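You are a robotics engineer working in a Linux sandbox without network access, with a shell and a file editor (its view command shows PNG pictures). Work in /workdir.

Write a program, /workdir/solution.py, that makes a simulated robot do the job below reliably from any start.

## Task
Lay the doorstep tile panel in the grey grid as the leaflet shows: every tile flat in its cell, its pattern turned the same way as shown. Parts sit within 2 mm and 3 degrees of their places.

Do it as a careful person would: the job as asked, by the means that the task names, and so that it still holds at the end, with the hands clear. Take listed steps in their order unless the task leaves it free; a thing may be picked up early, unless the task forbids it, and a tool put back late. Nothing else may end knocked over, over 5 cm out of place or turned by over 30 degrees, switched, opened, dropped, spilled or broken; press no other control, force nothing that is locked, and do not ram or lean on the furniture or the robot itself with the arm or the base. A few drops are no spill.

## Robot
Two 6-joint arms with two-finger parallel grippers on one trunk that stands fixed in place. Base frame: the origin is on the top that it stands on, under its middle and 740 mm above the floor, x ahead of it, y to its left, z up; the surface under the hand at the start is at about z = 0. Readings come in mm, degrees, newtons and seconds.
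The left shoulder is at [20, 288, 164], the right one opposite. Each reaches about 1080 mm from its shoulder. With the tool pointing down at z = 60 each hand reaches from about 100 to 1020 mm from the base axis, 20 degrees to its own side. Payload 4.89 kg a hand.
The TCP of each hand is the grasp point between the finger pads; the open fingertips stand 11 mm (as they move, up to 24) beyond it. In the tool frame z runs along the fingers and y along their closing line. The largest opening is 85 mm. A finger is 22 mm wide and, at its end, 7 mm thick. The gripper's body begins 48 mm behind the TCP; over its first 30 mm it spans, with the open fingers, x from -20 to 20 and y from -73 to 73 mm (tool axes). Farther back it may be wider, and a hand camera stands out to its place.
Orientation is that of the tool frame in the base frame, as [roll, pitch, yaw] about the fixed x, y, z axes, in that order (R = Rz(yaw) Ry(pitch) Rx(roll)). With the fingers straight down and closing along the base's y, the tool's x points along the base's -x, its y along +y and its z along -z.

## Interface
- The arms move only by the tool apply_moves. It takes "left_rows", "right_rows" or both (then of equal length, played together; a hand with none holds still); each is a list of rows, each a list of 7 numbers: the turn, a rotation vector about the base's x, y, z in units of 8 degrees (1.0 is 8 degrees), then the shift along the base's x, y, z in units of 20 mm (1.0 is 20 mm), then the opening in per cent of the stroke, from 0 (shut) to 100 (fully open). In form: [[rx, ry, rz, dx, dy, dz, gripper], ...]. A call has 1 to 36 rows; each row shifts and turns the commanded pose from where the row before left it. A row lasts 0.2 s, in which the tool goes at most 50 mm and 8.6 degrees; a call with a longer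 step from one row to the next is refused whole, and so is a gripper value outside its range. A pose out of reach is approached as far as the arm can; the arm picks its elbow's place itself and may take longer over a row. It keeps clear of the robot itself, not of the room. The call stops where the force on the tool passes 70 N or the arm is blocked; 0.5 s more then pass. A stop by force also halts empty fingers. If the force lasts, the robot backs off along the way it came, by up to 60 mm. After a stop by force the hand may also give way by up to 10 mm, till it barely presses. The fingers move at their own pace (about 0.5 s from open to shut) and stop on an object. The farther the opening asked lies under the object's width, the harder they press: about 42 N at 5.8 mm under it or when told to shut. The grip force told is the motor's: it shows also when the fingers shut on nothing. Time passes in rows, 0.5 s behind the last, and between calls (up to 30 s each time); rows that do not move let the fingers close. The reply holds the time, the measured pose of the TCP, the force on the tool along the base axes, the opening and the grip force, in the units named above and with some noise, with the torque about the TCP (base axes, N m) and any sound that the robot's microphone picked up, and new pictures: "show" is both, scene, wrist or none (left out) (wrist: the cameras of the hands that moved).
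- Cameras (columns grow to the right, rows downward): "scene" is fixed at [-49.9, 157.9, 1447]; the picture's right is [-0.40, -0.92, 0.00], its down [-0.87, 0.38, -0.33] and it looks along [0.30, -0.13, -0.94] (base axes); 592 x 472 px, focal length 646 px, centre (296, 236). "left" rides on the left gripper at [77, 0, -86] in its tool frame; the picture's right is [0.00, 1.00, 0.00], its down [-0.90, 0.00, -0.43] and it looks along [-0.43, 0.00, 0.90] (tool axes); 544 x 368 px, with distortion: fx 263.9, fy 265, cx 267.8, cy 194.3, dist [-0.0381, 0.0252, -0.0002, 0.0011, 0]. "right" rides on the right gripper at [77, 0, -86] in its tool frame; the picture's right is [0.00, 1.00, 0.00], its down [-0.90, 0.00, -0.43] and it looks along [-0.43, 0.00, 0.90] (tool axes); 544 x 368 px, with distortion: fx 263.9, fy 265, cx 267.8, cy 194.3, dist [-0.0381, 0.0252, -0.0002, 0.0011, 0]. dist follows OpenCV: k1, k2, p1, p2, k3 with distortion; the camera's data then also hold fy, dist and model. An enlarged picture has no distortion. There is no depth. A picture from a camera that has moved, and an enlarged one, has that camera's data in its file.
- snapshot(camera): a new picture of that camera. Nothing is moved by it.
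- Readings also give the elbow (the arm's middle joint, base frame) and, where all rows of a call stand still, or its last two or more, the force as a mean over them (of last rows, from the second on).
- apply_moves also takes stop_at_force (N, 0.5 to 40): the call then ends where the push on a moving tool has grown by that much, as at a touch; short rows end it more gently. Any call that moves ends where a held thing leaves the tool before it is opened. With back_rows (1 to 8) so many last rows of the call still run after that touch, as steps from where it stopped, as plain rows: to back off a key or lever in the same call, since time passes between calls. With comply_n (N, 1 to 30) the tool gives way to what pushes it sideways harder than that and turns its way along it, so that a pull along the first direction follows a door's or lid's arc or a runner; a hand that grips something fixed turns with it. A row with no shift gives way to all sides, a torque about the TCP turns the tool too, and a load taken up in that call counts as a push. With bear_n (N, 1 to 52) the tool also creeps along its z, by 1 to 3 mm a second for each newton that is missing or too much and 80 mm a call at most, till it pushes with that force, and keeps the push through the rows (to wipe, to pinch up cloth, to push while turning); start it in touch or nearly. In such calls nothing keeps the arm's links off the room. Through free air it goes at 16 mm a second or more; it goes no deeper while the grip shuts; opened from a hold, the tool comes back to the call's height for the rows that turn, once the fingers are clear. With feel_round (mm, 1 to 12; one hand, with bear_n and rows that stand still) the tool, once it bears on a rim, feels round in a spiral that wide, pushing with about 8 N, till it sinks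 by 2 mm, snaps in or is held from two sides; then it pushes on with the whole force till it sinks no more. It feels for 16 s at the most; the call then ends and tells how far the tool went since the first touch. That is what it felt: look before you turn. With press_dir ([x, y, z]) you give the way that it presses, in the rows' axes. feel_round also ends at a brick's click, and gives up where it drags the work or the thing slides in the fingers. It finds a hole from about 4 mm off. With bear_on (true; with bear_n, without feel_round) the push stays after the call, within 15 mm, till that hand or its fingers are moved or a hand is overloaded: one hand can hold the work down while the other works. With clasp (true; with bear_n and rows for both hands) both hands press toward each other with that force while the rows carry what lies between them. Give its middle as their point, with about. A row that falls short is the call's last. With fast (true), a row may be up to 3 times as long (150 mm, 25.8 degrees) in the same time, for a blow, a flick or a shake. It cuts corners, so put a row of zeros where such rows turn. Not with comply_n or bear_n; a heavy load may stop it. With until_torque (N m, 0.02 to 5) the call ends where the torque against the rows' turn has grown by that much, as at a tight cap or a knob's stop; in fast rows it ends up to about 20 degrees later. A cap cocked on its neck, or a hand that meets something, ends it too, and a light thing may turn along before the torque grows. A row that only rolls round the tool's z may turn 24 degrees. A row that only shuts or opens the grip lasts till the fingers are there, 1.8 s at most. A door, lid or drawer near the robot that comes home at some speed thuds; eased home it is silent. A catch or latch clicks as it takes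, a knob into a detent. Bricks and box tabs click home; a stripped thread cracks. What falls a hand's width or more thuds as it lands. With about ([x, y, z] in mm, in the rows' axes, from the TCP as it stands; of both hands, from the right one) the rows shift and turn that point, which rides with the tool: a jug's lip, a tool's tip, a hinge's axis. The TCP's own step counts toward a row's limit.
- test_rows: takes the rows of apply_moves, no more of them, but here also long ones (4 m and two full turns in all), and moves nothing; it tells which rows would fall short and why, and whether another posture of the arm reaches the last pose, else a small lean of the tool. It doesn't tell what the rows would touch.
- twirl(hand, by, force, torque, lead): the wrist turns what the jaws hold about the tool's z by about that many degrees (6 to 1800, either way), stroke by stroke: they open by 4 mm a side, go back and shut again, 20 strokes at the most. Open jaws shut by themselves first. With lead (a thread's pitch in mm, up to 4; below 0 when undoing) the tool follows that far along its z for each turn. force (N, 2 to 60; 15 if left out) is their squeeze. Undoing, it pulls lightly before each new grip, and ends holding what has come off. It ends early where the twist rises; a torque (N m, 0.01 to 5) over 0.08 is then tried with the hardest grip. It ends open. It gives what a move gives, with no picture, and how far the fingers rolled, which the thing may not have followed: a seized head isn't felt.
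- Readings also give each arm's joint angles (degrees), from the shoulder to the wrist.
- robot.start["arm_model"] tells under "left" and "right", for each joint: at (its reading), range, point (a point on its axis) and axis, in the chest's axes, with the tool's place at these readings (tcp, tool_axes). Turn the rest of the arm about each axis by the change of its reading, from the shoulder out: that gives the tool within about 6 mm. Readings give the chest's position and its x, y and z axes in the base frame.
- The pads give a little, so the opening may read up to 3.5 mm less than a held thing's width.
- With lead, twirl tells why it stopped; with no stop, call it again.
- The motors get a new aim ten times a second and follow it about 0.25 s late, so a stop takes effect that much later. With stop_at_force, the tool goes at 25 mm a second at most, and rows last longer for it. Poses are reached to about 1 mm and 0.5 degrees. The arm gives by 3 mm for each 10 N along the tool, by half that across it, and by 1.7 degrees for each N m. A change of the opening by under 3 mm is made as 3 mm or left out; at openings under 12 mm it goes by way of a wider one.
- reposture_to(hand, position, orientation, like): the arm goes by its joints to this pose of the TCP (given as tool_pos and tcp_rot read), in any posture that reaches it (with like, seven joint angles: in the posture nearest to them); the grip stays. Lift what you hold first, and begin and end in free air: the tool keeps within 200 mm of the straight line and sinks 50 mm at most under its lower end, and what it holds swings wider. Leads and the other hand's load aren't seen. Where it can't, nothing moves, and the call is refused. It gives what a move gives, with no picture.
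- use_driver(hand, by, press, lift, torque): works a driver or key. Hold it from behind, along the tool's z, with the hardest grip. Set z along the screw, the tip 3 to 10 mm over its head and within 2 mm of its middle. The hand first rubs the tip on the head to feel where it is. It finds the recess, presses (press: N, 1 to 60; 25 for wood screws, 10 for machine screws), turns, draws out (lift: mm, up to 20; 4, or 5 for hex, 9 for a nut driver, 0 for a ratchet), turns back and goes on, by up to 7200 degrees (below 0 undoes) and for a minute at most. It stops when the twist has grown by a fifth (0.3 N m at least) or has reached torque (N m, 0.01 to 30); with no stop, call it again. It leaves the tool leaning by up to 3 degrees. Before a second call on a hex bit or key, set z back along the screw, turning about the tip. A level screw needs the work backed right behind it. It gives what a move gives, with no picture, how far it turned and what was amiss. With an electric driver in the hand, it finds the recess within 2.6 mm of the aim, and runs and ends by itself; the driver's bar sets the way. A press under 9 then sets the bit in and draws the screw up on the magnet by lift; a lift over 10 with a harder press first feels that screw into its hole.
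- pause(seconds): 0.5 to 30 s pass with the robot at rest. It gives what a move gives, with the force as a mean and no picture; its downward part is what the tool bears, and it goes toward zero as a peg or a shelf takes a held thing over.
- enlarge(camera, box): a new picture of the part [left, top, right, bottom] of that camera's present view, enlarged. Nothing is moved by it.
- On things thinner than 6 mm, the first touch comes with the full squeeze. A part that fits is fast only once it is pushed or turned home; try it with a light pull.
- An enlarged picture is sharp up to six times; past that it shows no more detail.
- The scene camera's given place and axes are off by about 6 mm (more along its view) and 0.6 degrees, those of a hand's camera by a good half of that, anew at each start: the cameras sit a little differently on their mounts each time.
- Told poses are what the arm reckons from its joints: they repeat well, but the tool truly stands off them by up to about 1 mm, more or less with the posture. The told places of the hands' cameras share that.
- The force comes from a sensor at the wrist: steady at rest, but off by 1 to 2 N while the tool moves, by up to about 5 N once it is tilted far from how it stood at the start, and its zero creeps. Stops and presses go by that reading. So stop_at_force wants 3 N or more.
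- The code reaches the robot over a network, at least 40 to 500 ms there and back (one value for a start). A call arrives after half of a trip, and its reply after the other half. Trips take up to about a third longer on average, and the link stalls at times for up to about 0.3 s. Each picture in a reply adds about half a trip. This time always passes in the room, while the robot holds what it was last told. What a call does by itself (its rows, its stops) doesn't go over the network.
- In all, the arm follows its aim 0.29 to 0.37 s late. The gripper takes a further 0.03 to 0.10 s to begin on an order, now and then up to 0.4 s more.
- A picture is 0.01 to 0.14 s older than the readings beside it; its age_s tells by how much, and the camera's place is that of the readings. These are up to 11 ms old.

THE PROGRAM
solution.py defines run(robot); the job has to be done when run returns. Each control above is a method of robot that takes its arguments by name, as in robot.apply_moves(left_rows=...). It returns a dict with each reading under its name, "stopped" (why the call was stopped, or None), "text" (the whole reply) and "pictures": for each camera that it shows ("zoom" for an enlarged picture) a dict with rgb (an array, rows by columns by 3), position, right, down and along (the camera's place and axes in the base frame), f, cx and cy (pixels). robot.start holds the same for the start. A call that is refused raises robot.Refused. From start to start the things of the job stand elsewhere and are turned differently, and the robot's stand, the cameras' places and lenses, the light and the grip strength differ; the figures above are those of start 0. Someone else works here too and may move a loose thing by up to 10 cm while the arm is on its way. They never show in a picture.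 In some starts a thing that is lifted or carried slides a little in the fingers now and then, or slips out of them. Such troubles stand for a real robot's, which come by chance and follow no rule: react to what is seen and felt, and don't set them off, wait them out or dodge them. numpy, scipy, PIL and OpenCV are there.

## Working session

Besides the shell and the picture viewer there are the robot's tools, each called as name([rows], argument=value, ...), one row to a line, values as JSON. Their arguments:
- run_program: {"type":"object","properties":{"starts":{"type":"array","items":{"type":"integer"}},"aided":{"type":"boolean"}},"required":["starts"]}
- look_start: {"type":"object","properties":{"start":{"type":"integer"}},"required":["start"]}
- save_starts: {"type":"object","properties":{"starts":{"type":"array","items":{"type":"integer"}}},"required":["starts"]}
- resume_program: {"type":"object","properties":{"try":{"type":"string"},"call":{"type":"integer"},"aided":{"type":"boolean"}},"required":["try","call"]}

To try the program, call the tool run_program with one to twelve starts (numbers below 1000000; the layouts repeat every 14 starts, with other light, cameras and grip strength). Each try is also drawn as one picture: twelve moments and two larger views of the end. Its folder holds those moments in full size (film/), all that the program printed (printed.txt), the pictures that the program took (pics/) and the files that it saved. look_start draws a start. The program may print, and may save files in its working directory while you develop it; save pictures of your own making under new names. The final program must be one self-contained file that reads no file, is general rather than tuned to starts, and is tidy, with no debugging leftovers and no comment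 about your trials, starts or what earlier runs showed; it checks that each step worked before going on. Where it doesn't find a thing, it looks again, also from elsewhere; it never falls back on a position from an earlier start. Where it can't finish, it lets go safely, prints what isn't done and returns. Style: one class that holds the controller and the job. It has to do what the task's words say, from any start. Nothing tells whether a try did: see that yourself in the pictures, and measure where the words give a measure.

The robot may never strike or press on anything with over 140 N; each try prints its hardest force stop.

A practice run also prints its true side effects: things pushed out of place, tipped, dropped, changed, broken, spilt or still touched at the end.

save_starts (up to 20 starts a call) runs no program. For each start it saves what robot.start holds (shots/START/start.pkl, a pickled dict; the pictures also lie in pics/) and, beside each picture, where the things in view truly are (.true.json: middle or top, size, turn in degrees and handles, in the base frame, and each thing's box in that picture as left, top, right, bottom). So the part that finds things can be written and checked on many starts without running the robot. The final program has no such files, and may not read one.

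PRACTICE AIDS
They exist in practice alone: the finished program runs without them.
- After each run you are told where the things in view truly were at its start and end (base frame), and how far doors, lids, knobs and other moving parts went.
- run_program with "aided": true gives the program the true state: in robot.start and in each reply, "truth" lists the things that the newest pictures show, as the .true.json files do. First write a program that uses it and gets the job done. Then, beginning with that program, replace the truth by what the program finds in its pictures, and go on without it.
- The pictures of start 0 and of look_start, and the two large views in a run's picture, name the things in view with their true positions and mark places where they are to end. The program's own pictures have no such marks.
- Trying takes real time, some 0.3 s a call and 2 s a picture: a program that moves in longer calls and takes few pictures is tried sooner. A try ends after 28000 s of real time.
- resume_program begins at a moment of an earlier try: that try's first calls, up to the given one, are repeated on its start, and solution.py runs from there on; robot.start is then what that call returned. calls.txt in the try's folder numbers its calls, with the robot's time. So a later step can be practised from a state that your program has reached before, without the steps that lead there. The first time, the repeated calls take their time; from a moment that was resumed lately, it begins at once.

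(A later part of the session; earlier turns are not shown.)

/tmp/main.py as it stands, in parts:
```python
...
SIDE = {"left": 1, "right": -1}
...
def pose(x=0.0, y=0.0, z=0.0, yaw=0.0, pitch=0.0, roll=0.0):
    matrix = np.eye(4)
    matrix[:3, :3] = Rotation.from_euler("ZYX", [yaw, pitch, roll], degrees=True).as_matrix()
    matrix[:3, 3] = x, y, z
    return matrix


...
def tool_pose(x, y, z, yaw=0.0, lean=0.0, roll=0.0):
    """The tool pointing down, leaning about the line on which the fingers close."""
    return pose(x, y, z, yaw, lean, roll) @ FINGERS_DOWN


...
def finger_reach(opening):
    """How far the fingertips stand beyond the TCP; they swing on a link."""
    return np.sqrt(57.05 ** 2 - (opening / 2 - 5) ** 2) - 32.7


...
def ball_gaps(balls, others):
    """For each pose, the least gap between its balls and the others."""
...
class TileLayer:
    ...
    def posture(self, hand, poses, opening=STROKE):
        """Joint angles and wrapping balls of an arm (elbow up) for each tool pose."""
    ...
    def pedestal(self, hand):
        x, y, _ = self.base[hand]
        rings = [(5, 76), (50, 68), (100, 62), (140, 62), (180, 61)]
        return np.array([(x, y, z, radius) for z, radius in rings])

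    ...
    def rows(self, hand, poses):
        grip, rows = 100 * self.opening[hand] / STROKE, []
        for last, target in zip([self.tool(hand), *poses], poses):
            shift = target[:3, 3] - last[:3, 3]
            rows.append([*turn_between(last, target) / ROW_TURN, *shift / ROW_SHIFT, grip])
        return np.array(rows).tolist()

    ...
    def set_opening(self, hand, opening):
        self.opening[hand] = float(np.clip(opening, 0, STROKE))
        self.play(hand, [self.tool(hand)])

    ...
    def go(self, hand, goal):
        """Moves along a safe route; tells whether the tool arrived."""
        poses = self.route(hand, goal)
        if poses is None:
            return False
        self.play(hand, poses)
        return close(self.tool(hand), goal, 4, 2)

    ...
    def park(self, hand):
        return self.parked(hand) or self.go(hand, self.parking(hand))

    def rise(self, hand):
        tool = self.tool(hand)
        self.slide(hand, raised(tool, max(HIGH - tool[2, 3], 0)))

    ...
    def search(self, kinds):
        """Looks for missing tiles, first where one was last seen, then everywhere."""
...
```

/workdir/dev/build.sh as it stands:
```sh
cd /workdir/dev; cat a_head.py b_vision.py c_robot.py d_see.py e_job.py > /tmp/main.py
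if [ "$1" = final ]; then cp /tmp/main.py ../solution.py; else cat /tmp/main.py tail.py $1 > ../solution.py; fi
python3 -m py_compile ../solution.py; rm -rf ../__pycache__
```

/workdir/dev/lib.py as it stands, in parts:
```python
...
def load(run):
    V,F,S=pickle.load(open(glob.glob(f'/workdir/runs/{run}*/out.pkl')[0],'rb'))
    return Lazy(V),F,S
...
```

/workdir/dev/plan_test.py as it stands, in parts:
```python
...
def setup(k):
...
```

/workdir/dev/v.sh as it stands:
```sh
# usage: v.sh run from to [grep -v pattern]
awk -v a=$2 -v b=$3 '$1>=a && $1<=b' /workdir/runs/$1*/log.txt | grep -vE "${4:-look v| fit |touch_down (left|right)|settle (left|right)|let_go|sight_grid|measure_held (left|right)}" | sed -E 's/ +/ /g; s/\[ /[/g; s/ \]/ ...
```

run_program(starts=[14,19,17,21,22,23], aided=true)

```text
start 14: the program ran to its end; ended at 1521 s after 856 calls; force stops 0; side effects: none; picture: runs/012_start14/film.png
truly, at the start (base frame, mm): flower tile middle [448.0, -173.0, 6.0], turned 124.0 degrees; black triangle tile middle [254.0, 168.0, 6.0], turned 3.0 degrees; black triangle tile middle [96.0, 4.0, 6.0], turned -117.0 degrees; black triangle tile middle [137.0, -128.0, 6.0], turned 13.0 degrees; red oblong tile middle [179.0, -23.0, 6.0], turned 51.0 degrees; green oblong tile middle [253.0, -217.0, 6.0], turned -29.0 degrees; red oblong tile middle [390.0, -399.0, 6.0], turned -19.0 degrees; green oblong tile middle [85.0, 286.0, 6.0], turned 36.0 degrees; blue fan tile middle [484.0, 74.0, 6.0], turned -117.0 degrees; blue fan tile middle [502.0, 360.0, 6.0], turned 3.0 degrees; blue fan tile middle [473.0, -298.0, 6.0], turned 19.0 degrees; blue fan tile middle [434.0, 224.0, 6.0], turned -170.0 degrees; sawtooth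 border tile middle [326.0, -317.0, 6.0], turned -91.0 degrees; sawtooth border tile middle [353.0, 225.0, 6.0], turned -14.0 degrees; leaflet middle [653.0, -28.0, 133.0], turned -90.0 degrees
truly, at the end (base frame, mm): flower tile middle [321.0, -10.0, 12.0], turned 135.0 degrees; black triangle tile middle [343.0, -32.0, 12.0], turned -90.0 degrees; black triangle tile middle [343.0, 12.0, 12.0], turned 0.0 degrees; black triangle tile middle [297.0, -33.0, 12.0], turned -180.0 degrees; black triangle tile middle [297.0, 13.0, 12.0], turned 90.0 degrees; red oblong tile middle [257.0, -10.0, 12.0], turned 90.0 degrees; green oblong tile middle [320.0, -73.0, 12.0], turned 0.0 degrees; red oblong tile middle [383.0, -10.0, 12.0], turned -90.0 degrees; green oblong tile middle [320.0, 53.0, 12.0], turned 0.0 degrees; blue fan tile middle [257.0, 53.0, 12.0], turned 90.0 degrees; blue fan tile middle [383.0, 53.0, 12.0], turned 0.0 degrees; blue fan tile middle [383.0, -73.0, 12.0], turned -90.0 degrees; blue fan tile middle [257.0, -73.0, 12.0], turned -180.0 degrees; sawtooth border tile middle [320.0, 88.0, 12.0], turned 90.0 degrees; sawtooth border tile middle [320.0, -108.0, 12.0], turned -90.0 degrees

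start 19: the program ran to its end; ended at 1294 s after 813 calls; force stops 0; side effects: none; picture: runs/012_start19/film.png
truly, at the start (base frame, mm): flower tile middle [328.0, -203.0, 6.0], turned -3.0 degrees; black triangle tile middle [324.0, 248.0, 6.0], turned -132.0 degrees; black triangle tile middle [457.0, 288.0, 6.0], turned 40.0 degrees; black triangle tile middle [238.0, -245.0, 6.0], turned 71.0 degrees; black triangle tile middle [315.0, -109.0, 6.0], turned -146.0 degrees; red oblong tile middle [350.0, 499.0, 6.0], turned 82.0 degrees; green oblong tile middle [464.0, -56.0, 6.0], turned 39.0 degrees; red oblong tile middle [108.0, 91.0, 6.0], turned -13.0 degrees; green oblong tile middle [479.0, 54.0, 6.0], turned -31.0 degrees; blue fan tile middle [390.0, 294.0, 6.0], turned 83.0 degrees; blue fan tile middle [405.0, -165.0, 6.0], turned -146.0 degrees; blue fan tile middle [395.0, 218.0, 6.0], turned 161.0 degrees; sawtooth border tile middle [333.0, -355.0, 6.0], turned 94.0 degrees; sawtooth border tile middle [288.0, 362.0, 6.0], turned 78.0 degrees; leaflet middle [643.0, 23.0, 133.0], turned -89.0 degrees
truly, at the end (base frame, mm): flower tile middle [320.0, 40.0, 12.0], turned -45.0 degrees; black triangle tile middle [343.0, 18.0, 12.0], turned -90.0 degrees; black triangle tile middle [343.0, 62.0, 12.0], turned 0.0 degrees; black triangle tile middle [297.0, 17.0, 12.0], turned 180.0 degrees; black triangle tile middle [297.0, 63.0, 12.0], turned 91.0 degrees; green oblong tile middle [320.0, 103.0, 12.0], turned 0.0 degrees; red oblong tile middle [383.0, 40.0, 12.0], turned -90.0 degrees; green oblong tile middle [320.0, -23.0, 12.0], turned 0.0 degrees; blue fan tile middle [71.0, 187.0, 6.0], turned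 80.0 degrees; blue fan tile middle [390.0, 294.0, 6.0], turned 83.0 degrees; blue fan tile middle [405.0, -165.0, 6.0], turned -146.0 degrees; blue fan tile middle [395.0, 218.0, 6.0], turned 161.0 degrees; sawtooth border tile middle [320.0, -58.0, 12.0], turned -90.0 degrees; sawtooth border tile middle [310.0, 380.0, 6.0], turned 78.0 degrees
Not done: a sawtooth tile could not be laid; 10 of 15 tiles are in the grid

start 17: the program ran to its end; ended at 693 s after 397 calls; force stops 0; side effects: none; picture: runs/012_start17/film.png
truly, at the start (base frame, mm): flower tile middle [405.0, -247.0, 6.0], turned 55.0 degrees; black triangle tile middle [8.0, 240.0, 6.0], turned -54.0 degrees; black triangle tile middle [187.0, -173.0, 6.0], turned -156.0 degrees; red oblong tile middle [-15.0, 122.0, 6.0], turned -63.0 degrees; green oblong tile middle [289.0, -188.0, 6.0], turned -26.0 degrees; red oblong tile middle [389.0, -371.0, 6.0], turned 18.0 degrees; green oblong tile middle [194.0, 436.0, 6.0], turned 76.0 degrees; blue fan tile middle [408.0, -24.0, 6.0], turned -79.0 degrees; blue fan tile middle [415.0, 135.0, 6.0], turned 138.0 degrees; blue fan tile middle [200.0, -349.0, 6.0], turned -36.0 degrees; blue fan tile middle [461.0, 384.0, 6.0], turned 57.0 degrees; sawtooth border tile middle [142.0, -282.0, 6.0], turned 83.0 degrees; sawtooth border tile middle [369.0, 341.0, 6.0], turned -2.0 degrees; leaflet middle [570.0, 28.0, 133.0], turned -91.0 degrees
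truly, at the end (base frame, mm): flower tile middle [405.0, -247.0, 6.0], turned 55.0 degrees; black triangle tile middle [199.0, 222.0, 6.0], turned -58.0 degrees; black triangle tile middle [293.0, 62.0, 12.0], turned 0.0 degrees; black triangle tile middle [247.0, 17.0, 12.0], turned 180.0 degrees; red oblong tile middle [-15.0, 122.0, 6.0], turned -63.0 degrees; green oblong tile middle [289.0, -188.0, 6.0], turned -26.0 degrees; green oblong tile middle [194.0, 436.0, 6.0], turned 76.0 degrees; blue fan tile middle [408.0, -24.0, 6.0], turned -79.0 degrees; blue fan tile middle [415.0, 135.0, 6.0], turned 138.0 degrees; blue fan tile middle [200.0, -349.0, 6.0], turned -36.0 degrees; blue fan tile middle [461.0, 384.0, 6.0], turned 57.0 degrees; sawtooth border tile middle [142.0, -282.0, 6.0], turned 83.0 degrees; sawtooth border tile middle [369.0, 341.0, 6.0], turned -2.0 degrees
Not done: a triangle tile could not be laid; 3 of 15 tiles are in the grid

start 21: the program ran to its end; ended at 1527 s after 1111 calls; force stops 0; side effects: none; picture: runs/012_start21/film.png
truly, at the start (base frame, mm): flower tile middle [307.0, -96.0, 6.0], turned 35.0 degrees; black triangle tile middle [132.0, 517.0, 6.0], turned -175.0 degrees; black triangle tile middle [420.0, -321.0, 6.0], turned -60.0 degrees; red oblong tile middle [465.0, 190.0, 6.0], turned 79.0 degrees; green oblong tile middle [540.0, -170.0, 6.0], turned -2.0 degrees; red oblong tile middle [127.0, -26.0, 6.0], turned 28.0 degrees; green oblong tile middle [288.0, 301.0, 6.0], turned 66.0 degrees; blue fan tile middle [489.0, 102.0, 6.0], turned 172.0 degrees; blue fan tile middle [246.0, 390.0, 6.0], turned -63.0 degrees; blue fan tile middle [475.0, 14.0, 6.0], turned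 41.0 degrees; blue fan tile middle [502.0, 339.0, 6.0], turned -94.0 degrees; sawtooth border tile middle [232.0, -303.0, 6.0], turned -175.0 degrees; sawtooth border tile middle [408.0, 324.0, 6.0], turned 147.0 degrees; leaflet middle [636.0, 87.0, 133.0], turned -89.0 degrees
truly, at the end (base frame, mm): flower tile middle [320.0, 90.0, 12.0], turned 45.0 degrees; black triangle tile middle [230.0, 191.0, 17.0], turned -152.0 degrees; black triangle tile middle [298.0, 113.0, 12.0], turned 90.0 degrees; black triangle tile middle [343.0, 68.0, 12.0], turned -90.0 degrees; black triangle tile middle [343.0, 112.0, 12.0], turned 0.0 degrees; red oblong tile middle [257.0, 90.0, 12.0], turned 91.0 degrees; green oblong tile middle [320.0, 153.0, 12.0], turned 0.0 degrees; red oblong tile middle [383.0, 90.0, 12.0], turned 90.0 degrees; green oblong tile middle [320.0, 27.0, 12.0], turned 0.0 degrees; blue fan tile middle [489.0, 102.0, 6.0], turned 172.0 degrees; blue fan tile middle [246.0, 390.0, 6.0], turned -63.0 degrees; blue fan tile middle [475.0, 14.0, 6.0], turned 41.0 degrees; blue fan tile middle [502.0, 339.0, 6.0], turned -94.0 degrees; sawtooth border tile middle [310.0, 280.0, 6.0], turned 89.0 degrees; sawtooth border tile middle [320.0, -8.0, 12.0], turned -90.0 degrees
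Not done: a sawtooth tile could not be laid; 10 of 15 tiles are in the grid

start 22: the program ran to its end; ended at 555 s after 384 calls; force stops 0; side effects: none; picture: runs/012_start22/film.png
truly, at the start (base frame, mm): flower tile middle [444.0, -179.0, 6.0], turned 149.0 degrees; black triangle tile middle [167.0, 228.0, 6.0], turned 88.0 degrees; black triangle tile middle [71.0, 296.0, 6.0], turned 22.0 degrees; black triangle tile middle [468.0, 88.0, 6.0], turned 92.0 degrees; black triangle tile middle [193.0, 4.0, 6.0], turned 90.0 degrees; red oblong tile middle [117.0, 93.0, 6.0], turned 158.0 degrees; green oblong tile middle [233.0, -145.0, 6.0], turned -150.0 degrees; red oblong tile middle [273.0, -263.0, 6.0], turned 41.0 degrees; green oblong tile middle [330.0, 257.0, 6.0], turned 115.0 degrees; blue fan tile middle [474.0, 466.0, 6.0], turned -69.0 degrees; blue fan tile middle [172.0, 173.0, 6.0], turned -4.0 degrees; blue fan tile middle [466.0, -71.0, 6.0], turned 12.0 degrees; blue fan tile middle [444.0, 258.0, 6.0], turned -20.0 degrees; sawtooth border tile middle [354.0, -394.0, 6.0], turned 92.0 degrees; sawtooth border tile middle [255.0, 304.0, 6.0], turned 1.0 degrees; leaflet middle [637.0, 55.0, 133.0], turned -85.0 degrees
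truly, at the end (base frame, mm): flower tile middle [444.0, -179.0, 6.0], turned 149.0 degrees; black triangle tile middle [343.0, 63.0, 12.0], turned 0.0 degrees; black triangle tile middle [307.0, 409.0, 6.0], turned 20.0 degrees; black triangle tile middle [343.0, 18.0, 12.0], turned -90.0 degrees; black triangle tile middle [297.0, 17.0, 12.0], turned -180.0 degrees; red oblong tile middle [117.0, 93.0, 6.0], turned 158.0 degrees; green oblong tile middle [233.0, -145.0, 6.0], turned -150.0 degrees; red oblong tile middle [273.0, -263.0, 6.0], turned 41.0 degrees; green oblong tile middle [330.0, 257.0, 6.0], turned 115.0 degrees; blue fan tile middle [474.0, 466.0, 6.0], turned -69.0 degrees; blue fan tile middle [172.0, 173.0, 6.0], turned -4.0 degrees; blue fan tile middle [466.0, -71.0, 6.0], turned 12.0 degrees; blue fan tile middle [444.0, 258.0, 6.0], turned -20.0 degrees; sawtooth border tile middle [354.0, -394.0, 6.0], turned 92.0 degrees; sawtooth border tile middle [255.0, 304.0, 6.0], turned 1.0 degrees
Not done: a triangle tile could not be laid; 3 of 15 tiles are in the grid

start 23: the program ran to its end; ended at 766 s after 466 calls; force stops 0; side effects: none; picture: runs/012_start23/film.png
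truly, at the start (base frame, mm): flower tile middle [414.0, -208.0, 6.0], turned -43.0 degrees; black triangle tile middle [206.0, 225.0, 6.0], turned -165.0 degrees; black triangle tile middle [117.0, 51.0, 6.0], turned 125.0 degrees; black triangle tile middle [139.0, -87.0, 6.0], turned 73.0 degrees; black triangle tile middle [243.0, -352.0, 6.0], turned -101.0 degrees; red oblong tile middle [220.0, -207.0, 6.0], turned -170.0 degrees; green oblong tile middle [348.0, 338.0, 6.0], turned 180.0 degrees; blue fan tile middle [396.0, 200.0, 6.0], turned -118.0 degrees; blue fan tile middle [553.0, 292.0, 6.0], turned 12.0 degrees; blue fan tile middle [426.0, 19.0, 6.0], turned -80.0 degrees; sawtooth border tile middle [383.0, -383.0, 6.0], turned -13.0 degrees; sawtooth border tile middle [316.0, 487.0, 6.0], turned 13.0 degrees; leaflet middle [588.0, 13.0, 133.0], turned -91.0 degrees
truly, at the end (base frame, mm): flower tile middle [414.0, -208.0, 6.0], turned -43.0 degrees; black triangle tile middle [293.0, 63.0, 12.0], turned -1.0 degrees; black triangle tile middle [293.0, 18.0, 12.0], turned -90.0 degrees; black triangle tile middle [248.0, 17.0, 12.0], turned -180.0 degrees; black triangle tile middle [282.0, -311.0, 6.0], turned -101.0 degrees; red oblong tile middle [65.0, 293.0, 6.0], turned -60.0 degrees; green oblong tile middle [-6.0, -245.0, 6.0], turned -86.0 degrees; green oblong tile middle [348.0, 338.0, 6.0], turned 180.0 degrees; blue fan tile middle [396.0, 200.0, 6.0], turned -118.0 degrees; blue fan tile middle [553.0, 292.0, 6.0], turned 12.0 degrees; blue fan tile middle [65.0, -299.0, 6.0], turned -27.0 degrees; blue fan tile middle [426.0, 19.0, 6.0], turned -80.0 degrees; sawtooth border tile middle [383.0, -383.0, 6.0], turned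 -13.0 degrees; sawtooth border tile middle [316.0, 487.0, 6.0], turned 13.0 degrees
Not done: a triangle tile could not be laid; 3 of 15 tiles are in the grid
```

```bash
cd /workdir/dev; for s in 17 22 23; do echo == $s; grep -n " lay " ../runs/012_start$s/log.txt | tail -2 | cut -c1-80; done; n=$(grep " lay triangle" ../runs/012_start17/log.txt | tail -1 | awk '{print $1}'); sh v.sh 012_start17 $n 999 | head -70
```

```text
== 17
620: 229  385.4  lay triangle [ 31.28  31.28   7.   -45.     0.     0.  ]
815: 395  688.1  = lay False (275s)
== 22
499: 207  281.2  lay triangle [ 31.28  31.28   7.   -45.     0.     0.  ]
725: 382  552.3  = lay False (269s)
== 23
986: 273  423.1  lay triangle [ 31.28  31.28   7.   -45.     0.     0.  ]
1232: 464  761.8  = lay False (325s)
 229 385.4 = bed_in True [302.1 69.9 104.1 -45.6 0.3 -0.] 
 229 385.4 = lay True 
 229 385.4 lay triangle [31.2 31.2 7 -45 0 0.]
 229 385.4 pick {triangle [20.8 243.9 12 -99.2 0 0.]} [31.2 31.2 7 -45 0 0.] {hand=left way=[left, 0, 15] tool=[21.1 245.2 24.4 -99.2 15 0.] direct=False effort=3972}
 234 397.8 examine left {triangle [20.8 243.9 12 -99.2 0 0.]}
 235 397.8 = examine {triangle [19.7 240.1 12 -99 0 0.]} [17.6 229 86.8 -99.2 14.9 0.2] 
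 237 403.4 = touch_down -0.3 [19.5 241.3 24.1 -98.8 14.7 -0.2] 
 238 405 = settle None [20.4 241.9 26.8 -99.2 14.9 0.2] 
 240 409.2 = pick {hand=left way=[left, 0, 15] tool=[20 241.4 24.4 -99 15 0.] direct=False effort=2415} [20.3 242 55.2 -99.3 15.2 0.] 
 240 409.2 stage left [31.2 31.2 7 -45 0 0.]
 242 412.1 put_down left
 243 415.4 = touch_down 1 [131.2 180.9 26.9 -99.2 14.9 0.1] 
 245 419.8 = put_down [130.5 179.1 11.7 -99 0 -0.1] [128.7 170.1 91.1 -99.2 14.8 0.1] 
 245 419.8 = stage None [128.7 170.1 91.1 -99.2 14.8 0.1] 
 245 419.8 pick {triangle [130 180 12 -99.1 0 0.]} [31.2 31.2 7 -45 0 0.] {hand=left way=[left, 0, 0] tool=[130 180 22.3 -99.1 0 0.] direct=True effort=513.9}
 248 422 TEST left hand would fall short: row 2 (row 2: the arm would meet the robot's body; short by 5 mm and 0 degrees; no clear posture reaches the last pose from here
 248 422 = pick None [130.1 179.7 87.2 -99.1 0.2 0.2] 
 248 422 pick {triangle [130 180 12 -99.1 0 0.]} [31.2 31.2 7 -45 0 0.] {hand=left way=[left, 180, 0] tool=[130 180 22.3 80.8 0 0.] direct=True effort=1009}
 251 428.8 examine left {triangle [130 180 12 -99.1 0 0.]}
 252 428.8 = examine {triangle [131 178.6 12 -100.3 0 0.]} [130.3 179.9 86.8 80.8 0 0.1] 
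 254 435.4 = touch_down None [131 178.4 22.3 79.7 0.1 0.1] 
 255 437.9 = pick None [130.6 178.8 87.8 79.7 0.1 0.1] 
 255 437.9 pick {triangle [131 178.6 12 -100.3 0 0.]} [31.2 31.2 7 -45 0 0.] {hand=left way=[left, 0, 15] tool=[131.2 179.9 24.4 -100.3 15 0.] direct=False effort=2761.9}
 258 444.3 examine left {triangle [131 178.6 12 -100.3 0 0.]}
 259 444.3 = examine {triangle [130.9 179 12 -100.2 0 0.]} [128.6 162.1 87.5 -100.7 15 0.] 
 261 449.9 = touch_down -0.1 [131.8 180.2 24.3 -100.2 15 -0.] 
 262 451.5 = settle None [131.9 179.9 27.1 -100.2 15 -0.] 
 264 455.9 = pick {hand=left way=[left, 0, 15] tool=[131.2 180.3 24.4 -100.2 15 0.] direct=False effort=2421.8} [131.7 179.9 55 -100.2 15 -0.] 
 264 455.9 stage left [31.2 31.2 7 -45 0 0.]
 266 457.9 put_down left
 267 461.3 = touch_down 1.2 [130.7 180.8 27.1 -100.2 15 -0.] 
 269 465.7 = put_down [129.7 179.9 11.8 -100.2 0 0.] [128.5 169.6 90.6 -100.2 15 -0.] 
 269 465.7 = stage None [128.5 169.6 90.6 -100.2 15 -0.] 
 269 465.7 pick {triangle [130 180 12 -100.2 0 0.]} [31.2 31.2 7 -45 0 0.] {hand=left way=[left, 0, 30] tool=[129.3 176.5 24.8 -100.2 30 0.] direct=False effort=2807.9}
 272 467.9 examine left {triangle [130 180 12 -100.2 0 0.]}
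 273 467.9 = examine {triangle [130.2 179.1 12 -101.7 0 0.]} [123.5 144.6 80.5 -100.1 30.1 0.2] 
 275 473.8 = touch_down 0.1 [129.8 175.8 25 -101.8 30.1 0.] 
 278 479.9 = settle None [129 175.1 27.3 -101.6 29.7 0.3] 
 280 484 = pick {hand=left way=[left, 0, 30] tool=[129.5 175.7 24.8 -101.7 30 0.] direct=False effort=2840.4} [128.9 175.6 55.4 -101.6 29.7 0.3] 
 280 484 stage left [31.2 31.2 7 -45 0 0.]
 282 486 put_down left
 283 489.2 = touch_down 1.2 [128.7 176.3 27.4 -101.6 29.7 0.3] 
 285 493.5 = put_down [130 180.3 12.1 -101.7 0 0.] [124.1 154.1 86.7 -101.6 29.7 0.3] 
 285 493.5 = stage None [124.1 154.1 86.7 -101.6 29.7 0.3] 
 285 493.5 pick {triangle [130 180 12 -101.7 0 0.]} [31.2 31.2 7 -45 0 0.] {hand=left way=[left, 0, 0] tool=[130 180 22.3 -101.7 0 0.] direct=True effort=539.9}
 288 496.2 TEST left hand would fall short: row 2 (row 2: the arm would meet the robot's body; short by 4 mm and 0 degrees; no clear posture reaches the last pose from he
 288 496.2 = pick None [130.1 180.3 87.1 -101.8 0.1 -0.3] 
 288 496.2 pick {triangle [130 180 12 -101.7 0 0.]} [31.2 31.2 7 -45 0 0.] {hand=left way=[left, 180, 0] tool=[130 180 22.3 78.2 0 0.] direct=True effort=1003.9}
 291 503 examine left {triangle [130 180 12 -101.7 0 0.]}
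 292 503 = examine {triangle [129.7 180.5 12 -101.4 0 0.]} [130.1 180.6 87.2 78.2 0 -0.1] 
 294 509.6 = touch_down None [130 180.6 25.3 78.7 0 0.] 
 295 512 = pick None [130 180.5 90.8 78.7 0 0.] 
 295 512 pick {triangle [129.7 180.5 12 -101.4 0 0.]} [31.2 31.2 7 -45 0 0.] {hand=left way=[left, 180, -15] tool=[129.9 181.8 24.4 78.5 -15 0.] direct=False effort=3201.
 298 514.2 examine left {triangle [129.7 180.5 12 -101.4 0 0.]}
 299 514.2 = examine {triangle [129.9 180.2 12 -101.6 0 0.]} [126.9 164.6 86.7 78.3 -15.1 -0.] 
 301 519.9 = touch_down 0.1 [130.2 181.3 24.6 78.3 -15.1 -0.] 
 302 521.5 = settle None [130.3 181.4 27.2 78.3 -14.6 0.] 
 304 525.7 = pick {hand=left way=[left, 180, -15] tool=[130.2 181.5 24.4 78.3 -15 0.] direct=False effort=3220.3} [130.3 181.8 55.1 78.3 -14.6 0.] 
 304 525.7 stage left [31.2 31.2 7 -45 0 0.]
 306 527.7 put_down left
 307 531.1 = touch_down 1.5 [130.1 181.3 27.3 78.3 -14.6 0.] 
 309 535.4 = put_down [129.9 179.9 12.1 -101.6 -0.1 0.1] [127.4 170 90.9 78.3 -14.6 0.] 
 309 535.4 = stage None [127.4 170 90.9 78.3 -14.6 0.] 
 309 535.4 pick {triangle [130 180 12 -101.6 0 0.]} [31.2 31.2 7 -45 0 0.] {hand=left way=[left, 0, 15] tool=[130.2 181.2 24.4 -101.6 15 0.] direct=False effort=2774.1}
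 312 541.8 examine left {triangle [130 180 12 -101.6 0 0.]}
 313 541.8 = examine {triangle [129.7 180.6 12 -103 0 0.]} [127.5 165.3 86.5 -101.8 14.8 0.2] 
 315 547.5 = touch_down -0 [131.1 181.5 24.4 -102.9 14.8 0.1] 
 316 549.1 = settle None [130.1 181.8 26.8 -102.9 15.2 -0.2] 
 318 553.3 = pick {hand=left way=[left, 0, 15] tool=[130 181.9 24.4 -103 15 0.] direct=False effort=2421.7} [129.9 182.1 54.9 -103.3 15.2 -0.2] 
 318 553.3 stage left [31.2 31.2 7 -45 0 0.]
```

```bash
cd /workdir/dev && grep -h TEST ../runs/012*/log.txt | cut -c1-150 | sed -E 's/ +/ /g' | cut -d' ' -f4- | sort | uniq -c | sort -rn | head -8
for s in 22 23; do echo == $s; n=$(grep " lay triangle" ../runs/012_start$s/log.txt | tail -1 | awk '{print $1}'); W=150 sh v.sh 012_start$s $n 999 | head -32; done
```

```text
      6 TEST right hand would fall short: row 2 (row 2: the arm would meet the robot's body; short by 5.0 mm and 0.0 degrees; no clear posture 
      6 TEST left hand would fall short: row 1, 2 (row 1: the arm would meet the robot's body; short by 7.0 mm and 0.0 degrees; no clear postur
      5 TEST left hand would fall short: row 1, 2 (row 1: the arm would meet the robot's body; short by 14.0 mm and 0.0 degrees; no clear postu
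      4 TEST right hand would fall short: row 2 (row 2: the arm would meet the robot's body; short by 3.0 mm and 0.0 degrees; no clear posture 
      4 TEST left hand would fall short: row 2 (row 2: the arm would meet the robot's body; short by 6.0 mm and 0.0 degrees; no clear posture r
      4 TEST left hand would fall short: row 2 (row 2: the arm would meet the robot's body; short by 3.0 mm and 0.0 degrees; no clear posture r
      4 TEST left hand would fall short: row 1, 2 (row 1: the arm would meet the robot's body; short by 8.0 mm and 0.0 degrees; no clear postur
      4 TEST left hand would fall short: row 1, 2 (row 1: the arm would meet the robot's body; short by 3.0 mm and 0.0 degrees; another posture
== 22
 207 281.2 = bed_in True [351.9 71.8 107.8 134.8 -0.5 0.] 
 207 281.2 = lay True 
 207 281.2 lay triangle [31.2 31.2 7 -45 0 0.]
 207 281.2 drag {triangle [73.3 307.2 12 -22.1 0 0.]} [31.2 31.2 7 -45 0 0.]
 210 291.2 TEST left hand would fall short: row 1 (row 1: the arm would meet the robot's body; short by 5 mm and 0 degrees; another posture of the arm
 213 292.8 TEST left hand would fall short: row 2 (row 2: the arm would meet the robot's body; short by 23 mm and 0 degrees; another posture of the ar
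 216 294.4 examine left {triangle [73.3 307.2 12 -22.1 0 0.]}
 217 294.4 = examine {triangle [74.9 306.9 12 -22.2 0 0.]} [71.8 248 82.9 -90.1 44.8 0.] 
 217 294.4 rub left [71.7 293.9 36.8 -90 45 0.] [69.5 -18.6 0.]
 221 300.2 = touch_down 11.6 [71.6 293.7 36.5 -90 45 -0.1] 
 224 308.4 = rub 7.8 [140.9 244.1 85.8 -90 45.1 -0.1] 
 224 308.4 examine left {triangle [144.5 288.2 12 -22.2 0 0.]}
 225 308.4 = examine {triangle [110.3 299.8 12 -24.2 0 0.]} [140.9 244.1 85.8 -90 45.1 -0.1] 
 225 308.4 = drag None 
 225 308.4 drag {triangle [110.3 299.8 12 -24.2 0 0.]} [31.2 31.2 7 -45 0 0.]
 228 311 examine left {triangle [110.3 299.8 12 -24.2 0 0.]}
 229 311 = examine {triangle [110.3 299.6 12 -25 0 0.]} [99.9 261 93.9 -105.2 30 0.] 
 229 311 rub left [107.9 293.4 38.4 -105 30 0.] [23.1 6.2 0.]
 233 317.6 = touch_down 11.5 [108.2 293.4 38 -104.8 29.9 0.2] 
 236 324 = rub 11.6 [125.6 278.6 95.5 -104.9 29.8 0.1] 
 236 324 examine left {triangle [133.5 305.8 12 -25 0 0.]}
 237 324 = examine {triangle [126.6 303.9 12 -24.2 0 0.]} [125.6 278.6 95.5 -104.9 29.8 0.1] 
 237 324 = drag None 
 237 324 pick {triangle [126.6 303.9 12 -24.2 0 0.]} [31.2 31.2 7 -45 0 0.] {hand=left way=[left, 0, 45] tool=[133.9 300.7 23.5 -24.2 45 0.] direct=Fa
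 240 328.2 examine left {triangle [126.6 303.9 12 -24.2 0 0.]}
 241 328.2 = examine {triangle [126.4 304.6 12 -24.5 0 0.]} [176.9 281.7 68.9 -24.1 45.2 -0.1] 
 243 332.9 = touch_down 0.3 [133 301.3 23.9 -24.6 45.4 -0.1] 
 244 334.1 = settle None [133.8 301.5 25.9 -24.8 44.6 -0.3] 
 246 337.5 = pick {hand=left way=[left, 0, 45] tool=[133.7 301.2 23.5 -24.5 45 -0.] direct=False effort=3663.6} [133.8 301.6 53.8 -24.8 44.7 -0.3] 
 246 337.5 stage left [31.2 31.2 7 -45 0 0.]
 248 340.9 put_down left
 249 344 = touch_down 0.9 [317.7 396.2 25.7 -24.8 44.7 -0.3] 
== 23
 273 423.1 = bed_in True [300.9 71.2 102.7 -45.7 0.1 -0.] 
 273 423.1 = lay True 
 273 423.1 lay triangle [31.2 31.2 7 -45 0 0.]
 273 423.1 pick {triangle [249.7 -362 12 -146.3 0 0.]} [31.2 31.2 7 -45 0 0.] {hand=right way=[right, 180, 15] tool=[248.6 -362.7 24.4 33.6 15 0.] dir
 276 427.9 examine right {triangle [249.7 -362 12 -146.3 0 0.]}
 277 427.9 = examine {triangle [250.3 -361.4 12 -146.6 0 0.]} [262.8 -352.8 87.9 33.5 14.8 -0.1] 
 279 433.2 = touch_down 0.1 [249 -362.5 24.4 33.5 14.9 -0.] 
 281 436.9 = settle None [249.2 -361.9 27.4 33 15.4 0.2] 
 283 440.9 = pick {hand=right way=[right, 180, 15] tool=[249.2 -362.2 24.4 33.3 15 0.] direct=False effort=2423.2} [249 -361.8 55.3 33 15.4 0.2] 
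 283 440.9 stage right [31.2 31.2 7 -45 0 0.]
 285 443.1 put_down right
 286 446.2 = touch_down 2.6 [289 -320.4 28.6 33 15.4 0.2] 
 288 450.3 = put_down [290.1 -319.9 13 -146.6 0 0.] [298.6 -313.9 92.2 33 15.2 0.1] 
 288 450.3 = stage None [298.6 -313.9 92.2 33 15.2 0.1] 
 288 450.3 pick {triangle [290 -320 12 -146.6 0 0.]} [31.2 31.2 7 -45 0 0.] {hand=right way=[right, 180, 0] tool=[290 -320 22.3 33.3 0 0.] direct=True
 291 452.4 TEST right hand would fall short: row 2 (row 2: the arm would meet the robot's body; short by 3 mm and 0 degrees; no clear posture reaches 
 291 452.4 = pick None [290.3 -320.3 86.7 33.5 0.1 -0.2] 
 291 452.4 pick {triangle [290 -320 12 -146.6 0 0.]} [31.2 31.2 7 -45 0 0.] {hand=right way=[right, 0, 0] tool=[290 -320 22.3 -146.6 0 0.] direct=True
 294 458.9 TEST right hand would fall short: row 2 (row 2: the arm would meet the robot's body; short by 4 mm and 0 degrees; no clear posture reaches 
 294 458.9 = pick None [290.4 -320.5 86.8 -146.8 -0.1 -0.2] 
 294 458.9 pick {triangle [290 -320 12 -146.6 0 0.]} [31.2 31.2 7 -45 0 0.] {hand=right way=[right, 180, 15] tool=[288.9 -320.7 24.4 33.3 15 0.] direc
 297 465.4 examine right {triangle [290 -320 12 -146.6 0 0.]}
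 301 468.9 = examine {triangle [289.5 -320.5 12 -146.8 0 0.]} [274.6 -269.6 92.2 33.5 15.2 0.3] 
 303 474.2 = touch_down 0.1 [288.1 -321.4 24.6 32.9 15.1 -0.] 
 304 475.8 = settle None [288.5 -321.3 27.1 33.4 15.1 -0.] 
 306 479.6 = pick {hand=right way=[right, 180, 15] tool=[288.4 -321.3 24.4 33.1 15 0.] direct=False effort=2466.1} [288.5 -321.2 55 33.4 15.1 -0.] 
 306 479.6 stage right [31.2 31.2 7 -45 0 0.]
 308 481.5 put_down right
 309 484.4 = touch_down 2.5 [289.2 -320.4 28.4 33.4 15.1 -0.] 
 311 488.5 = put_down [290.1 -319.6 13.4 -146.8 -0.1 0.] [298.2 -314.2 92.2 33.4 15.1 -0.] 
 311 488.5 = stage None [298.2 -314.2 92.2 33.4 15.1 -0.] 
 311 488.5 pick {triangle [290 -320 12 -146.8 0 0.]} [31.2 31.2 7 -45 0 0.] {hand=right way=[right, 180, 30] tool=[292.9 -318.1 24.8 33.1 30 0.] direc
```

```bash
cd /workdir/dev && cat > x2.py <<'E'
def _main(t):
    import re,pickle
    for h in SIDE: t.rise(h)
    for h in SIDE: t.park(h)
    hand='right';t.leaflet=pose(2000,0,0);rng=np.random.default_rng(int(t.robot.start['right_tool_pos'][0]));out=[]
    for k in range(700):
        if k%100==0:
            t.go(hand,tool_pose(*t.base[hand][:2]+(380,115),120,17,0));opening=[0,40,55,70,85,30,50][k//100];t.set_opening(hand,opening)
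        lean=rng.choice([0,0,0,15,30,45,55,-15,-30,-45]);dy=rng.uniform(-170,170) if lean==0 or rng.random()<.3 else rng.uniform(-60,60)+(lean<0)*rng.choice([-150,150])
        z=rng.choice([0,0,0,30,60,150,300])
        u=np.array([np.cos(.3),np.sin(.3)]);rs=np.r_[380,340,np.arange(310,80,-7)]
        P=[tool_pose(*t.base[hand][:2]+r*u,z+6,17+dy,lean)@pose(np.sign(lean)*11,0,-finger_reach(opening)) for r in rs]
        try: txt=t.robot.r.test_rows(**{hand+'_rows':t.rows(hand,P)})['text']
        except t.robot.Refused as e: continue
        out.append((opening,lean,dy,z,rs,P,txt))
    pickle.dump(out,open('probe.pkl','wb'))
E
sh build.sh x2.py
```

```text
(no output)
```

run_program(starts=[20], aided=true)

```text
start 20: the program ran to its end; ended at 267 s after 727 calls; force stops 0; side effects: none; picture: runs/013_start20/film.png
truly, at the start (base frame, mm): flower tile middle [232.0, -285.0, 6.0], turned 13.0 degrees; black triangle tile middle [503.0, -10.0, 6.0], turned 129.0 degrees; black triangle tile middle [355.0, 56.0, 6.0], turned -68.0 degrees; black triangle tile middle [159.0, -219.0, 6.0], turned 10.0 degrees; black triangle tile middle [407.0, -384.0, 6.0], turned -47.0 degrees; red oblong tile middle [346.0, 323.0, 6.0], turned -111.0 degrees; green oblong tile middle [314.0, -474.0, 6.0], turned -12.0 degrees; red oblong tile middle [512.0, -405.0, 6.0], turned -136.0 degrees; green oblong tile middle [114.0, -108.0, 6.0], turned -158.0 degrees; blue fan tile middle [128.0, 229.0, 6.0], turned 96.0 degrees; blue fan tile middle [484.0, 155.0, 6.0], turned 93.0 degrees; blue fan tile middle [168.0, -373.0, 6.0], turned 24.0 degrees; blue fan tile middle [475.0, -151.0, 6.0], turned 122.0 degrees; sawtooth border tile middle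 [174.0, -531.0, 6.0], turned 17.0 degrees; sawtooth border tile middle [356.0, 179.0, 6.0], turned 167.0 degrees; leaflet middle [648.0, -116.0, 133.0], turned -88.0 degrees
truly, at the end (base frame, mm): flower tile middle [232.0, -285.0, 6.0], turned 13.0 degrees; black triangle tile middle [503.0, -10.0, 6.0], turned 129.0 degrees; black triangle tile middle [355.0, 56.0, 6.0], turned -68.0 degrees; black triangle tile middle [159.0, -219.0, 6.0], turned 10.0 degrees; black triangle tile middle [407.0, -384.0, 6.0], turned -47.0 degrees; red oblong tile middle [346.0, 323.0, 6.0], turned -111.0 degrees; green oblong tile middle [314.0, -474.0, 6.0], turned -12.0 degrees; red oblong tile middle [512.0, -405.0, 6.0], turned -136.0 degrees; green oblong tile middle [114.0, -108.0, 6.0], turned -158.0 degrees; blue fan tile middle [128.0, 229.0, 6.0], turned 96.0 degrees; blue fan tile middle [484.0, 155.0, 6.0], turned 93.0 degrees; blue fan tile middle [168.0, -373.0, 6.0], turned 24.0 degrees; blue fan tile middle [475.0, -151.0, 6.0], turned 122.0 degrees; sawtooth border tile middle [174.0, -531.0, 6.0], turned 17.0 degrees; sawtooth border tile middle [356.0, 179.0, 6.0], turned 167.0 degrees; leaflet middle [648.0, -116.0, 133.0], turned -88.0 degrees
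```

```bash
cd /workdir/dev && cat > /tmp/fit.py <<'E'
__name__='x'
exec(open('/workdir/dev/plan_test.py').read())
import re
t=setup(6);hand='right'
D=pickle.load(open('/workdir/runs/013_start20/probe.pkl','rb'))
def parts(poses,opening):
    arm = t.posture(hand, poses, opening)
    body=arm.hand[:,10:]
    ped=t.pedestal(hand)
    return dict(fp=ball_gaps(arm.hand[:,:10], ped),hp=ball_gaps(body,ped),wp=ball_gaps(arm.wrist,ped),
      hs=ball_gaps(arm.hand, arm.shoulder),ws=ball_gaps(arm.wrist, arm.shoulder),
      hu=ball_gaps(arm.hand, arm.upper),wu=ball_gaps(arm.wrist, arm.upper),fs=ball_gaps(arm.forearm,arm.shoulder), fore=ball_gaps(arm.hand, arm.forearm)),arm
good=[];bad=[];why={}
for opening,lean,dy,z,rs,P,txt in D:
    g,arm=parts(np.array(P),opening);G=np.array(list(g.values())).T;names=list(g)
    m=re.search(r'\(row (\d+): ([^;]*)',txt)
    i=int(m.group(1))-1 if m else len(P)
    inv=np.nonzero(~arm.valid)[0];iv=inv[0] if len(inv) else 99
    good+=[G[j] for j in range(min(i,iv))]
    if m and i<iv and i>0:
        why[m.group(2)]=why.get(m.group(2),0)+1
        bad.append((G[i],lean,dy,z,rs[i],opening,arm.joints[i],m.group(2)))
good=np.array(good);B=np.array([b[0] for b in bad]);print(why,len(good),len(B));print(names);print('min good',good.min(0))
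pickle.dump((names,good,bad),open('/tmp/guard.pkl','wb'))
# greedy margins
M=good.min(0)+8
for it in range(40):
    un=[k for k in range(len(B)) if (B[k]>=M).all()]
    if not un:break
    base=(good>=M).all(1).sum();best=None
    for j in range(len(M)):
        for v in sorted(set(np.ceil(B[un,j]+.01))):
            M2=M.copy();M2[j]=v;cov=(B[un,j]<v).sum();lost=base-(good>=M2).all(1).sum()
            s=cov/(lost+3)
            if best is None or s>best[0]:best=(s,j,v,cov,lost)
    M[best[1]]=best[2];print(names[best[1]],best[2:],len(un))
print(dict(zip(names,M.round())),(good>=M).all(1).mean())
for hand_,p in (('left',tool_pose(130,180,22.3,-99)),('left',tool_pose(131,178,22.3,80)),('right',tool_pose(290,-320,22.3,33))):
    hand=hand_;g,arm=parts(p,40);print({k:round(v[0]) for k,v in g.items()},arm.joints)
E
python3 /tmp/fit.py
```

```text
{"the arm would meet the robot's body": 536} 13664 536
['fp', 'hp', 'wp', 'hs', 'ws', 'hu', 'wu', 'fs', 'fore']
min good [ 8.12 14.76 35.29 -3.92 34.09 20.29 31.17 51.17  7.23]
hs (np.float64(6.0), np.int64(4), np.int64(2)) 150
hu (np.float64(33.0), np.int64(38), np.int64(62)) 146
hs (np.float64(10.0), np.int64(4), np.int64(5)) 108
hu (np.float64(35.0), np.int64(14), np.int64(31)) 104
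fp (np.float64(19.0), np.int64(6), np.int64(12)) 90
hu (np.float64(36.0), np.int64(7), np.int64(22)) 84
fp (np.float64(25.0), np.int64(17), np.int64(58)) 77
fp (np.float64(29.0), np.int64(11), np.int64(49)) 60
hu (np.float64(38.0), np.int64(8), np.int64(40)) 49
hu (np.float64(39.0), np.int64(3), np.int64(24)) 41
fp (np.float64(30.0), np.int64(2), np.int64(21)) 38
fp (np.float64(33.0), np.int64(1), np.int64(32)) 36
fp (np.float64(36.0), np.int64(1), np.int64(57)) 35
hu (np.float64(110.0), np.int64(33), np.int64(3411)) 34
hs (np.float64(105.0), np.int64(1), np.int64(709)) 1
{'fp': np.float64(36.0), 'hp': np.float64(23.0), 'wp': np.float64(43.0), 'hs': np.float64(105.0), 'ws': np.float64(42.0), 'hu': np.float64(110.0), 'wu': np.float64(39.0), 'fs': np.float64(59.0), 'fore': np.float64(15.0)} 0.6458577283372365
{'fp': 147, 'hp': 97, 'wp': 37, 'hs': 93, 'ws': 40, 'hu': 114, 'wu': 36, 'fs': 55, 'fore': 93} [[ 41.34 -19.24 159.42 140.18  90.   -57.66]]
{'fp': 149, 'hp': 126, 'wp': 39, 'hs': 106, 'ws': 42, 'hu': 116, 'wu': 38, 'fs': 56, 'fore': 93} [[ 41.56 -18.61 159.13 140.53  90.   121.56]]
{'fp': 157, 'hp': 88, 'wp': 38, 'hs': 77, 'ws': 41, 'hu': 97, 'wu': 37, 'fs': 56, 'fore': 93} [[ -8.78 -18.92 159.27 140.35  90.   -41.78]]
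```

```bash
cd /workdir/dev && cat > /tmp/f2.py <<'E'
import pickle,numpy as np
np.set_printoptions(precision=0,suppress=True,linewidth=170)
names,good,bad=pickle.load(open('/tmp/guard.pkl','rb'));B=np.array([b[0] for b in bad]);print(names)
for M in ([21,21,21,16,16,34,34,0,28],[21,23,42,16,44,40,41,0,15],[25,23,42,16,44,40,41,0,15],[30,23,42,16,44,40,41,0,15],[42,42,42,26,26,42,42,0,24]):
    M=np.array(M);un=[k for k in range(len(B)) if (B[k]>=M).all()];print(M,len(un),(good>=M).all(1).mean())
M=np.array([21,23,42,16,44,40,41,0,15])
for k in range(len(B)):
    if (B[k]>=M).all() : print(B[k],bad[k][1:6][0],round(bad[k][2]),*bad[k][3:6],bad[k][6])
E
python3 /tmp/f2.py | head -60
```

```text
['fp', 'hp', 'wp', 'hs', 'ws', 'hu', 'wu', 'fs', 'fore']
[21 21 21 16 16 34 34  0 28] 192 0.9739461358313818
[21 23 42 16 44 40 41  0 15] 53 0.9609923887587822
[25 23 42 16 44 40 41  0 15] 46 0.958650468384075
[30 23 42 16 44 40 41  0 15] 36 0.9536007025761124
[42 42 42 26 26 42 42  0 24] 34 0.9252049180327869
[132. 177. 290.  99. 305. 108. 240. 266.  93.] 0 -100 300 156 0 [-42. -59. 120.  61.  90.  41.]
[ 27.  41. 109.  34. 117.  69. 103. 122.  78.] 45 11 30 107 0 [ -4. -13. 149.  96. 112. -24.]
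[132. 177. 290.  99. 305. 108. 240. 266.  93.] 0 -94 300 156 0 [-42. -59. 120.  61.  90.  36.]
[132. 177. 290. 100. 305. 109. 240. 266.  93.] 0 -69 300 156 0 [-42. -59. 120.  61.  90.  10.]
[133. 177. 290.  99. 305. 107. 240. 266.  93.] 0 -115 300 156 0 [-42. -59. 120.  61.  90.  57.]
[135. 172. 290.  99. 305. 107. 240. 266.  93.] 0 7 300 156 0 [-42. -59. 120.  61.  90. -66.]
[ 25.  60. 149.  39. 157.  53. 137. 156.  87.] 55 -14 60 100 40 [-18.  -8. 143.  82. 107. -12.]
[124. 176. 288.  91. 304.  97. 239. 265.  93.] 0 45 300 156 40 [ -42.  -59.  120.   62.   90. -104.]
[ 22.  60. 113.  34. 122.  56. 108. 126.  78.] -45 -149 60 107 40 [  8. -20. 148.  91. 117. 149.]
[ 28.  46. 115.  20. 123.  44. 109. 127.  90.] 45 -22 30 114 40 [-24. -13. 148.  92. 103. -14.]
[118. 176. 288.  96. 304. 107. 239. 265.  93.] 0 101 300 156 40 [ -42.  -59.  120.   62.   90. -160.]
[130. 173. 288.  94. 304. 103. 239. 265.  93.] 0 -22 300 156 40 [-42. -59. 120.  62.  90. -37.]
[133. 171. 288.  91. 304.  98. 239. 265.  93.] 0 12 300 156 40 [-42. -59. 120.  62.  90. -71.]
[121. 176. 288.  99. 304. 109. 239. 265.  93.] 0 -55 300 156 40 [-42. -59. 120.  62.  90.  -4.]
[102. 165. 306.  89. 313.  86. 250. 276.  92.] 15 -46 300 128 40 [-47. -53. 117.  50.  95. -18.]
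[ 22.  60. 112.  42. 120.  78. 106. 124.  36.] 55 59 60 114 40 [ 28. -12. 149.  93. 127. -32.]
[137. 167. 285.  89. 301.  95. 238. 263.  93.] 0 2 300 156 55 [-42. -59. 121.  62.  90. -61.]
[102. 165. 304.  87. 311.  86. 249. 275.  93.] 15 -58 300 135 55 [-50. -54. 118.  49.  92.  -9.]
[ 96. 150. 292.  85. 302.  89. 242. 267.  83.] 15 5 300 100 55 [-40. -58. 120.  54. 103. -60.]
[ 24.  69.  94.  55. 101.  77.  89. 109.  72.] -45 -140 30 121 55 [ 13. -13. 151. 103. 120. 145.]
[ 97. 150. 293.  85. 303.  88. 243. 268.  90.] -15 -179 300 100 55 [-41. -58. 120.  54. 103. 122.]
[ 25.  55. 116.  29. 127.  42. 112. 129.  85.] -45 189 60 100 55 [ -6. -20. 148.  88. 112. 156.]
[ 24.  50.  95.  51. 102.  77.  89. 109.  53.] 45 40 30 121 55 [ 12. -13. 151. 102. 120. -35.]
[126. 173. 285.  88. 301.  93. 238. 263.  93.] 0 29 300 156 55 [-42. -59. 121.  62.  90. -87.]
[120. 171. 281.  86. 297.  89. 236. 261.  93.] 0 -142 300 156 70 [-42. -59. 122.  62.  90.  83.]
[108. 171. 281.  94. 297. 107. 236. 261.  93.] 0 -82 300 156 70 [-42. -59. 122.  62.  90.  23.]
[131. 171. 281.  86. 297.  90. 236. 261.  93.] 0 -164 300 156 70 [-42. -59. 122.  62.  90. 105.]
[ 25.  50. 106.  39. 115.  64. 102. 120.  50.] 45 41 60 121 70 [ 13. -19. 149.  95. 120. -36.]
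[184. 170. 272. 104. 288. 119. 229. 255.  89.] -15 24 300 219 70 [-43. -57. 123.  68.  75. -83.]
[ 29.  61. 143.  41. 150.  63. 131. 150.  73.] 55 19 60 107 70 [  4.  -7. 144.  86. 116. -20.]
[ 35.  60. 136.  47. 142.  73. 124. 143.  86.] 55 -3 30 107 70 [-10.  -1. 145.  92. 110. -15.]
[ 27.  53. 102.  41. 111.  67.  98. 117.  47.] 45 44 60 128 85 [ 13. -18. 150.  97. 121. -38.]
[ 29.  56. 136.  36. 143.  58. 125. 144.  71.] 55 20 60 107 85 [  4.  -8. 145.  87. 116. -20.]
[ 28.  66. 146.  34. 154.  43. 134. 153.  92.] 55 -36 60 121 85 [-32.  -7. 144.  82. 100.  -7.]
[ 99. 144. 287.  83. 296.  77. 240. 264.  82.] 15 -11 300 107 85 [-43. -57. 121.  53. 101. -48.]
[107. 166. 276.  86. 292.  92. 232. 258.  93.] 0 -117 300 156 85 [-42. -60. 122.  63.  90.  58.]
[139. 158. 276.  85. 292.  89. 232. 258.  93.] 0 3 300 156 85 [-42. -60. 122.  63.  90. -62.]
[159. 196. 279.  94. 295. 100. 234. 260.  90.] 15 -131 300 212 85 [-44. -54. 122.  63.  76.  70.]
[ 29.  62. 137.  41. 144.  66. 126. 145.  64.] 55 28 60 114 85 [  9.  -7. 145.  89. 119. -23.]
[ 21.  69.  51.  77.  52. 104.  46.  65.  29.] 45 66 0 149 85 [ 23.  -4. 158. 128. 128. -51.]
[116. 166. 276.  84. 292.  87. 232. 258.  93.] 0 -138 300 156 85 [-42. -60. 122.  63.  90.  79.]
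[ 32.  55.  95.  42. 103.  58.  90. 110.  85.] -45 187 30 107 85 [ -8. -13. 151.  98. 112. 157.]
[125. 177. 289.  93. 305. 101. 240. 266.  93.] 0 52 300 156 30 [ -42.  -59.  120.   61.   90. -111.]
[122. 177. 289.  98. 305. 109. 240. 266.  93.] 0 -71 300 156 30 [-42. -59. 120.  61.  90.  12.]
[131. 174. 289.  95. 305. 104. 240. 266.  93.] 0 -22 300 156 30 [-42. -59. 120.  61.  90. -37.]
[ 21.  40. 100.  37. 108.  69.  95. 114.  66.] 45 25 30 107 30 [  4. -14. 150.  98. 116. -29.]
[ 29.  67. 155.  43. 163.  56. 141. 162.  89.] 55 -21 60 107 30 [-22.  -7. 142.  82. 105. -11.]
[116. 175. 305.  86. 311.  85. 250. 275.  93.] 15 -85 300 156 50 [-54. -54. 118.  49.  86.  14.]
[116. 175. 286.  90. 302.  98. 239. 264.  93.] 0 66 300 156 50 [ -42.  -59.  121.   62.   90. -125.]
[ 88. 148. 288.  84. 299.  94. 240. 265.  87.] 15 18 300 93 50 [-40. -61. 120.  55. 104. -75.]
[115. 175. 286.  91. 302. 100. 239. 264.  93.] 0 -107 300 156 50 [-42. -59. 121.  62.  90.  48.]
[119. 175. 286.  89. 302.  96. 239. 264.  93.] 0 -126 300 156 50 [-42. -59. 121.  62.  90.  68.]
[114. 175. 286.  94. 302. 105. 239. 264.  93.] 0 -88 300 156 50 [-42. -59. 121.  62.  90.  29.]
```

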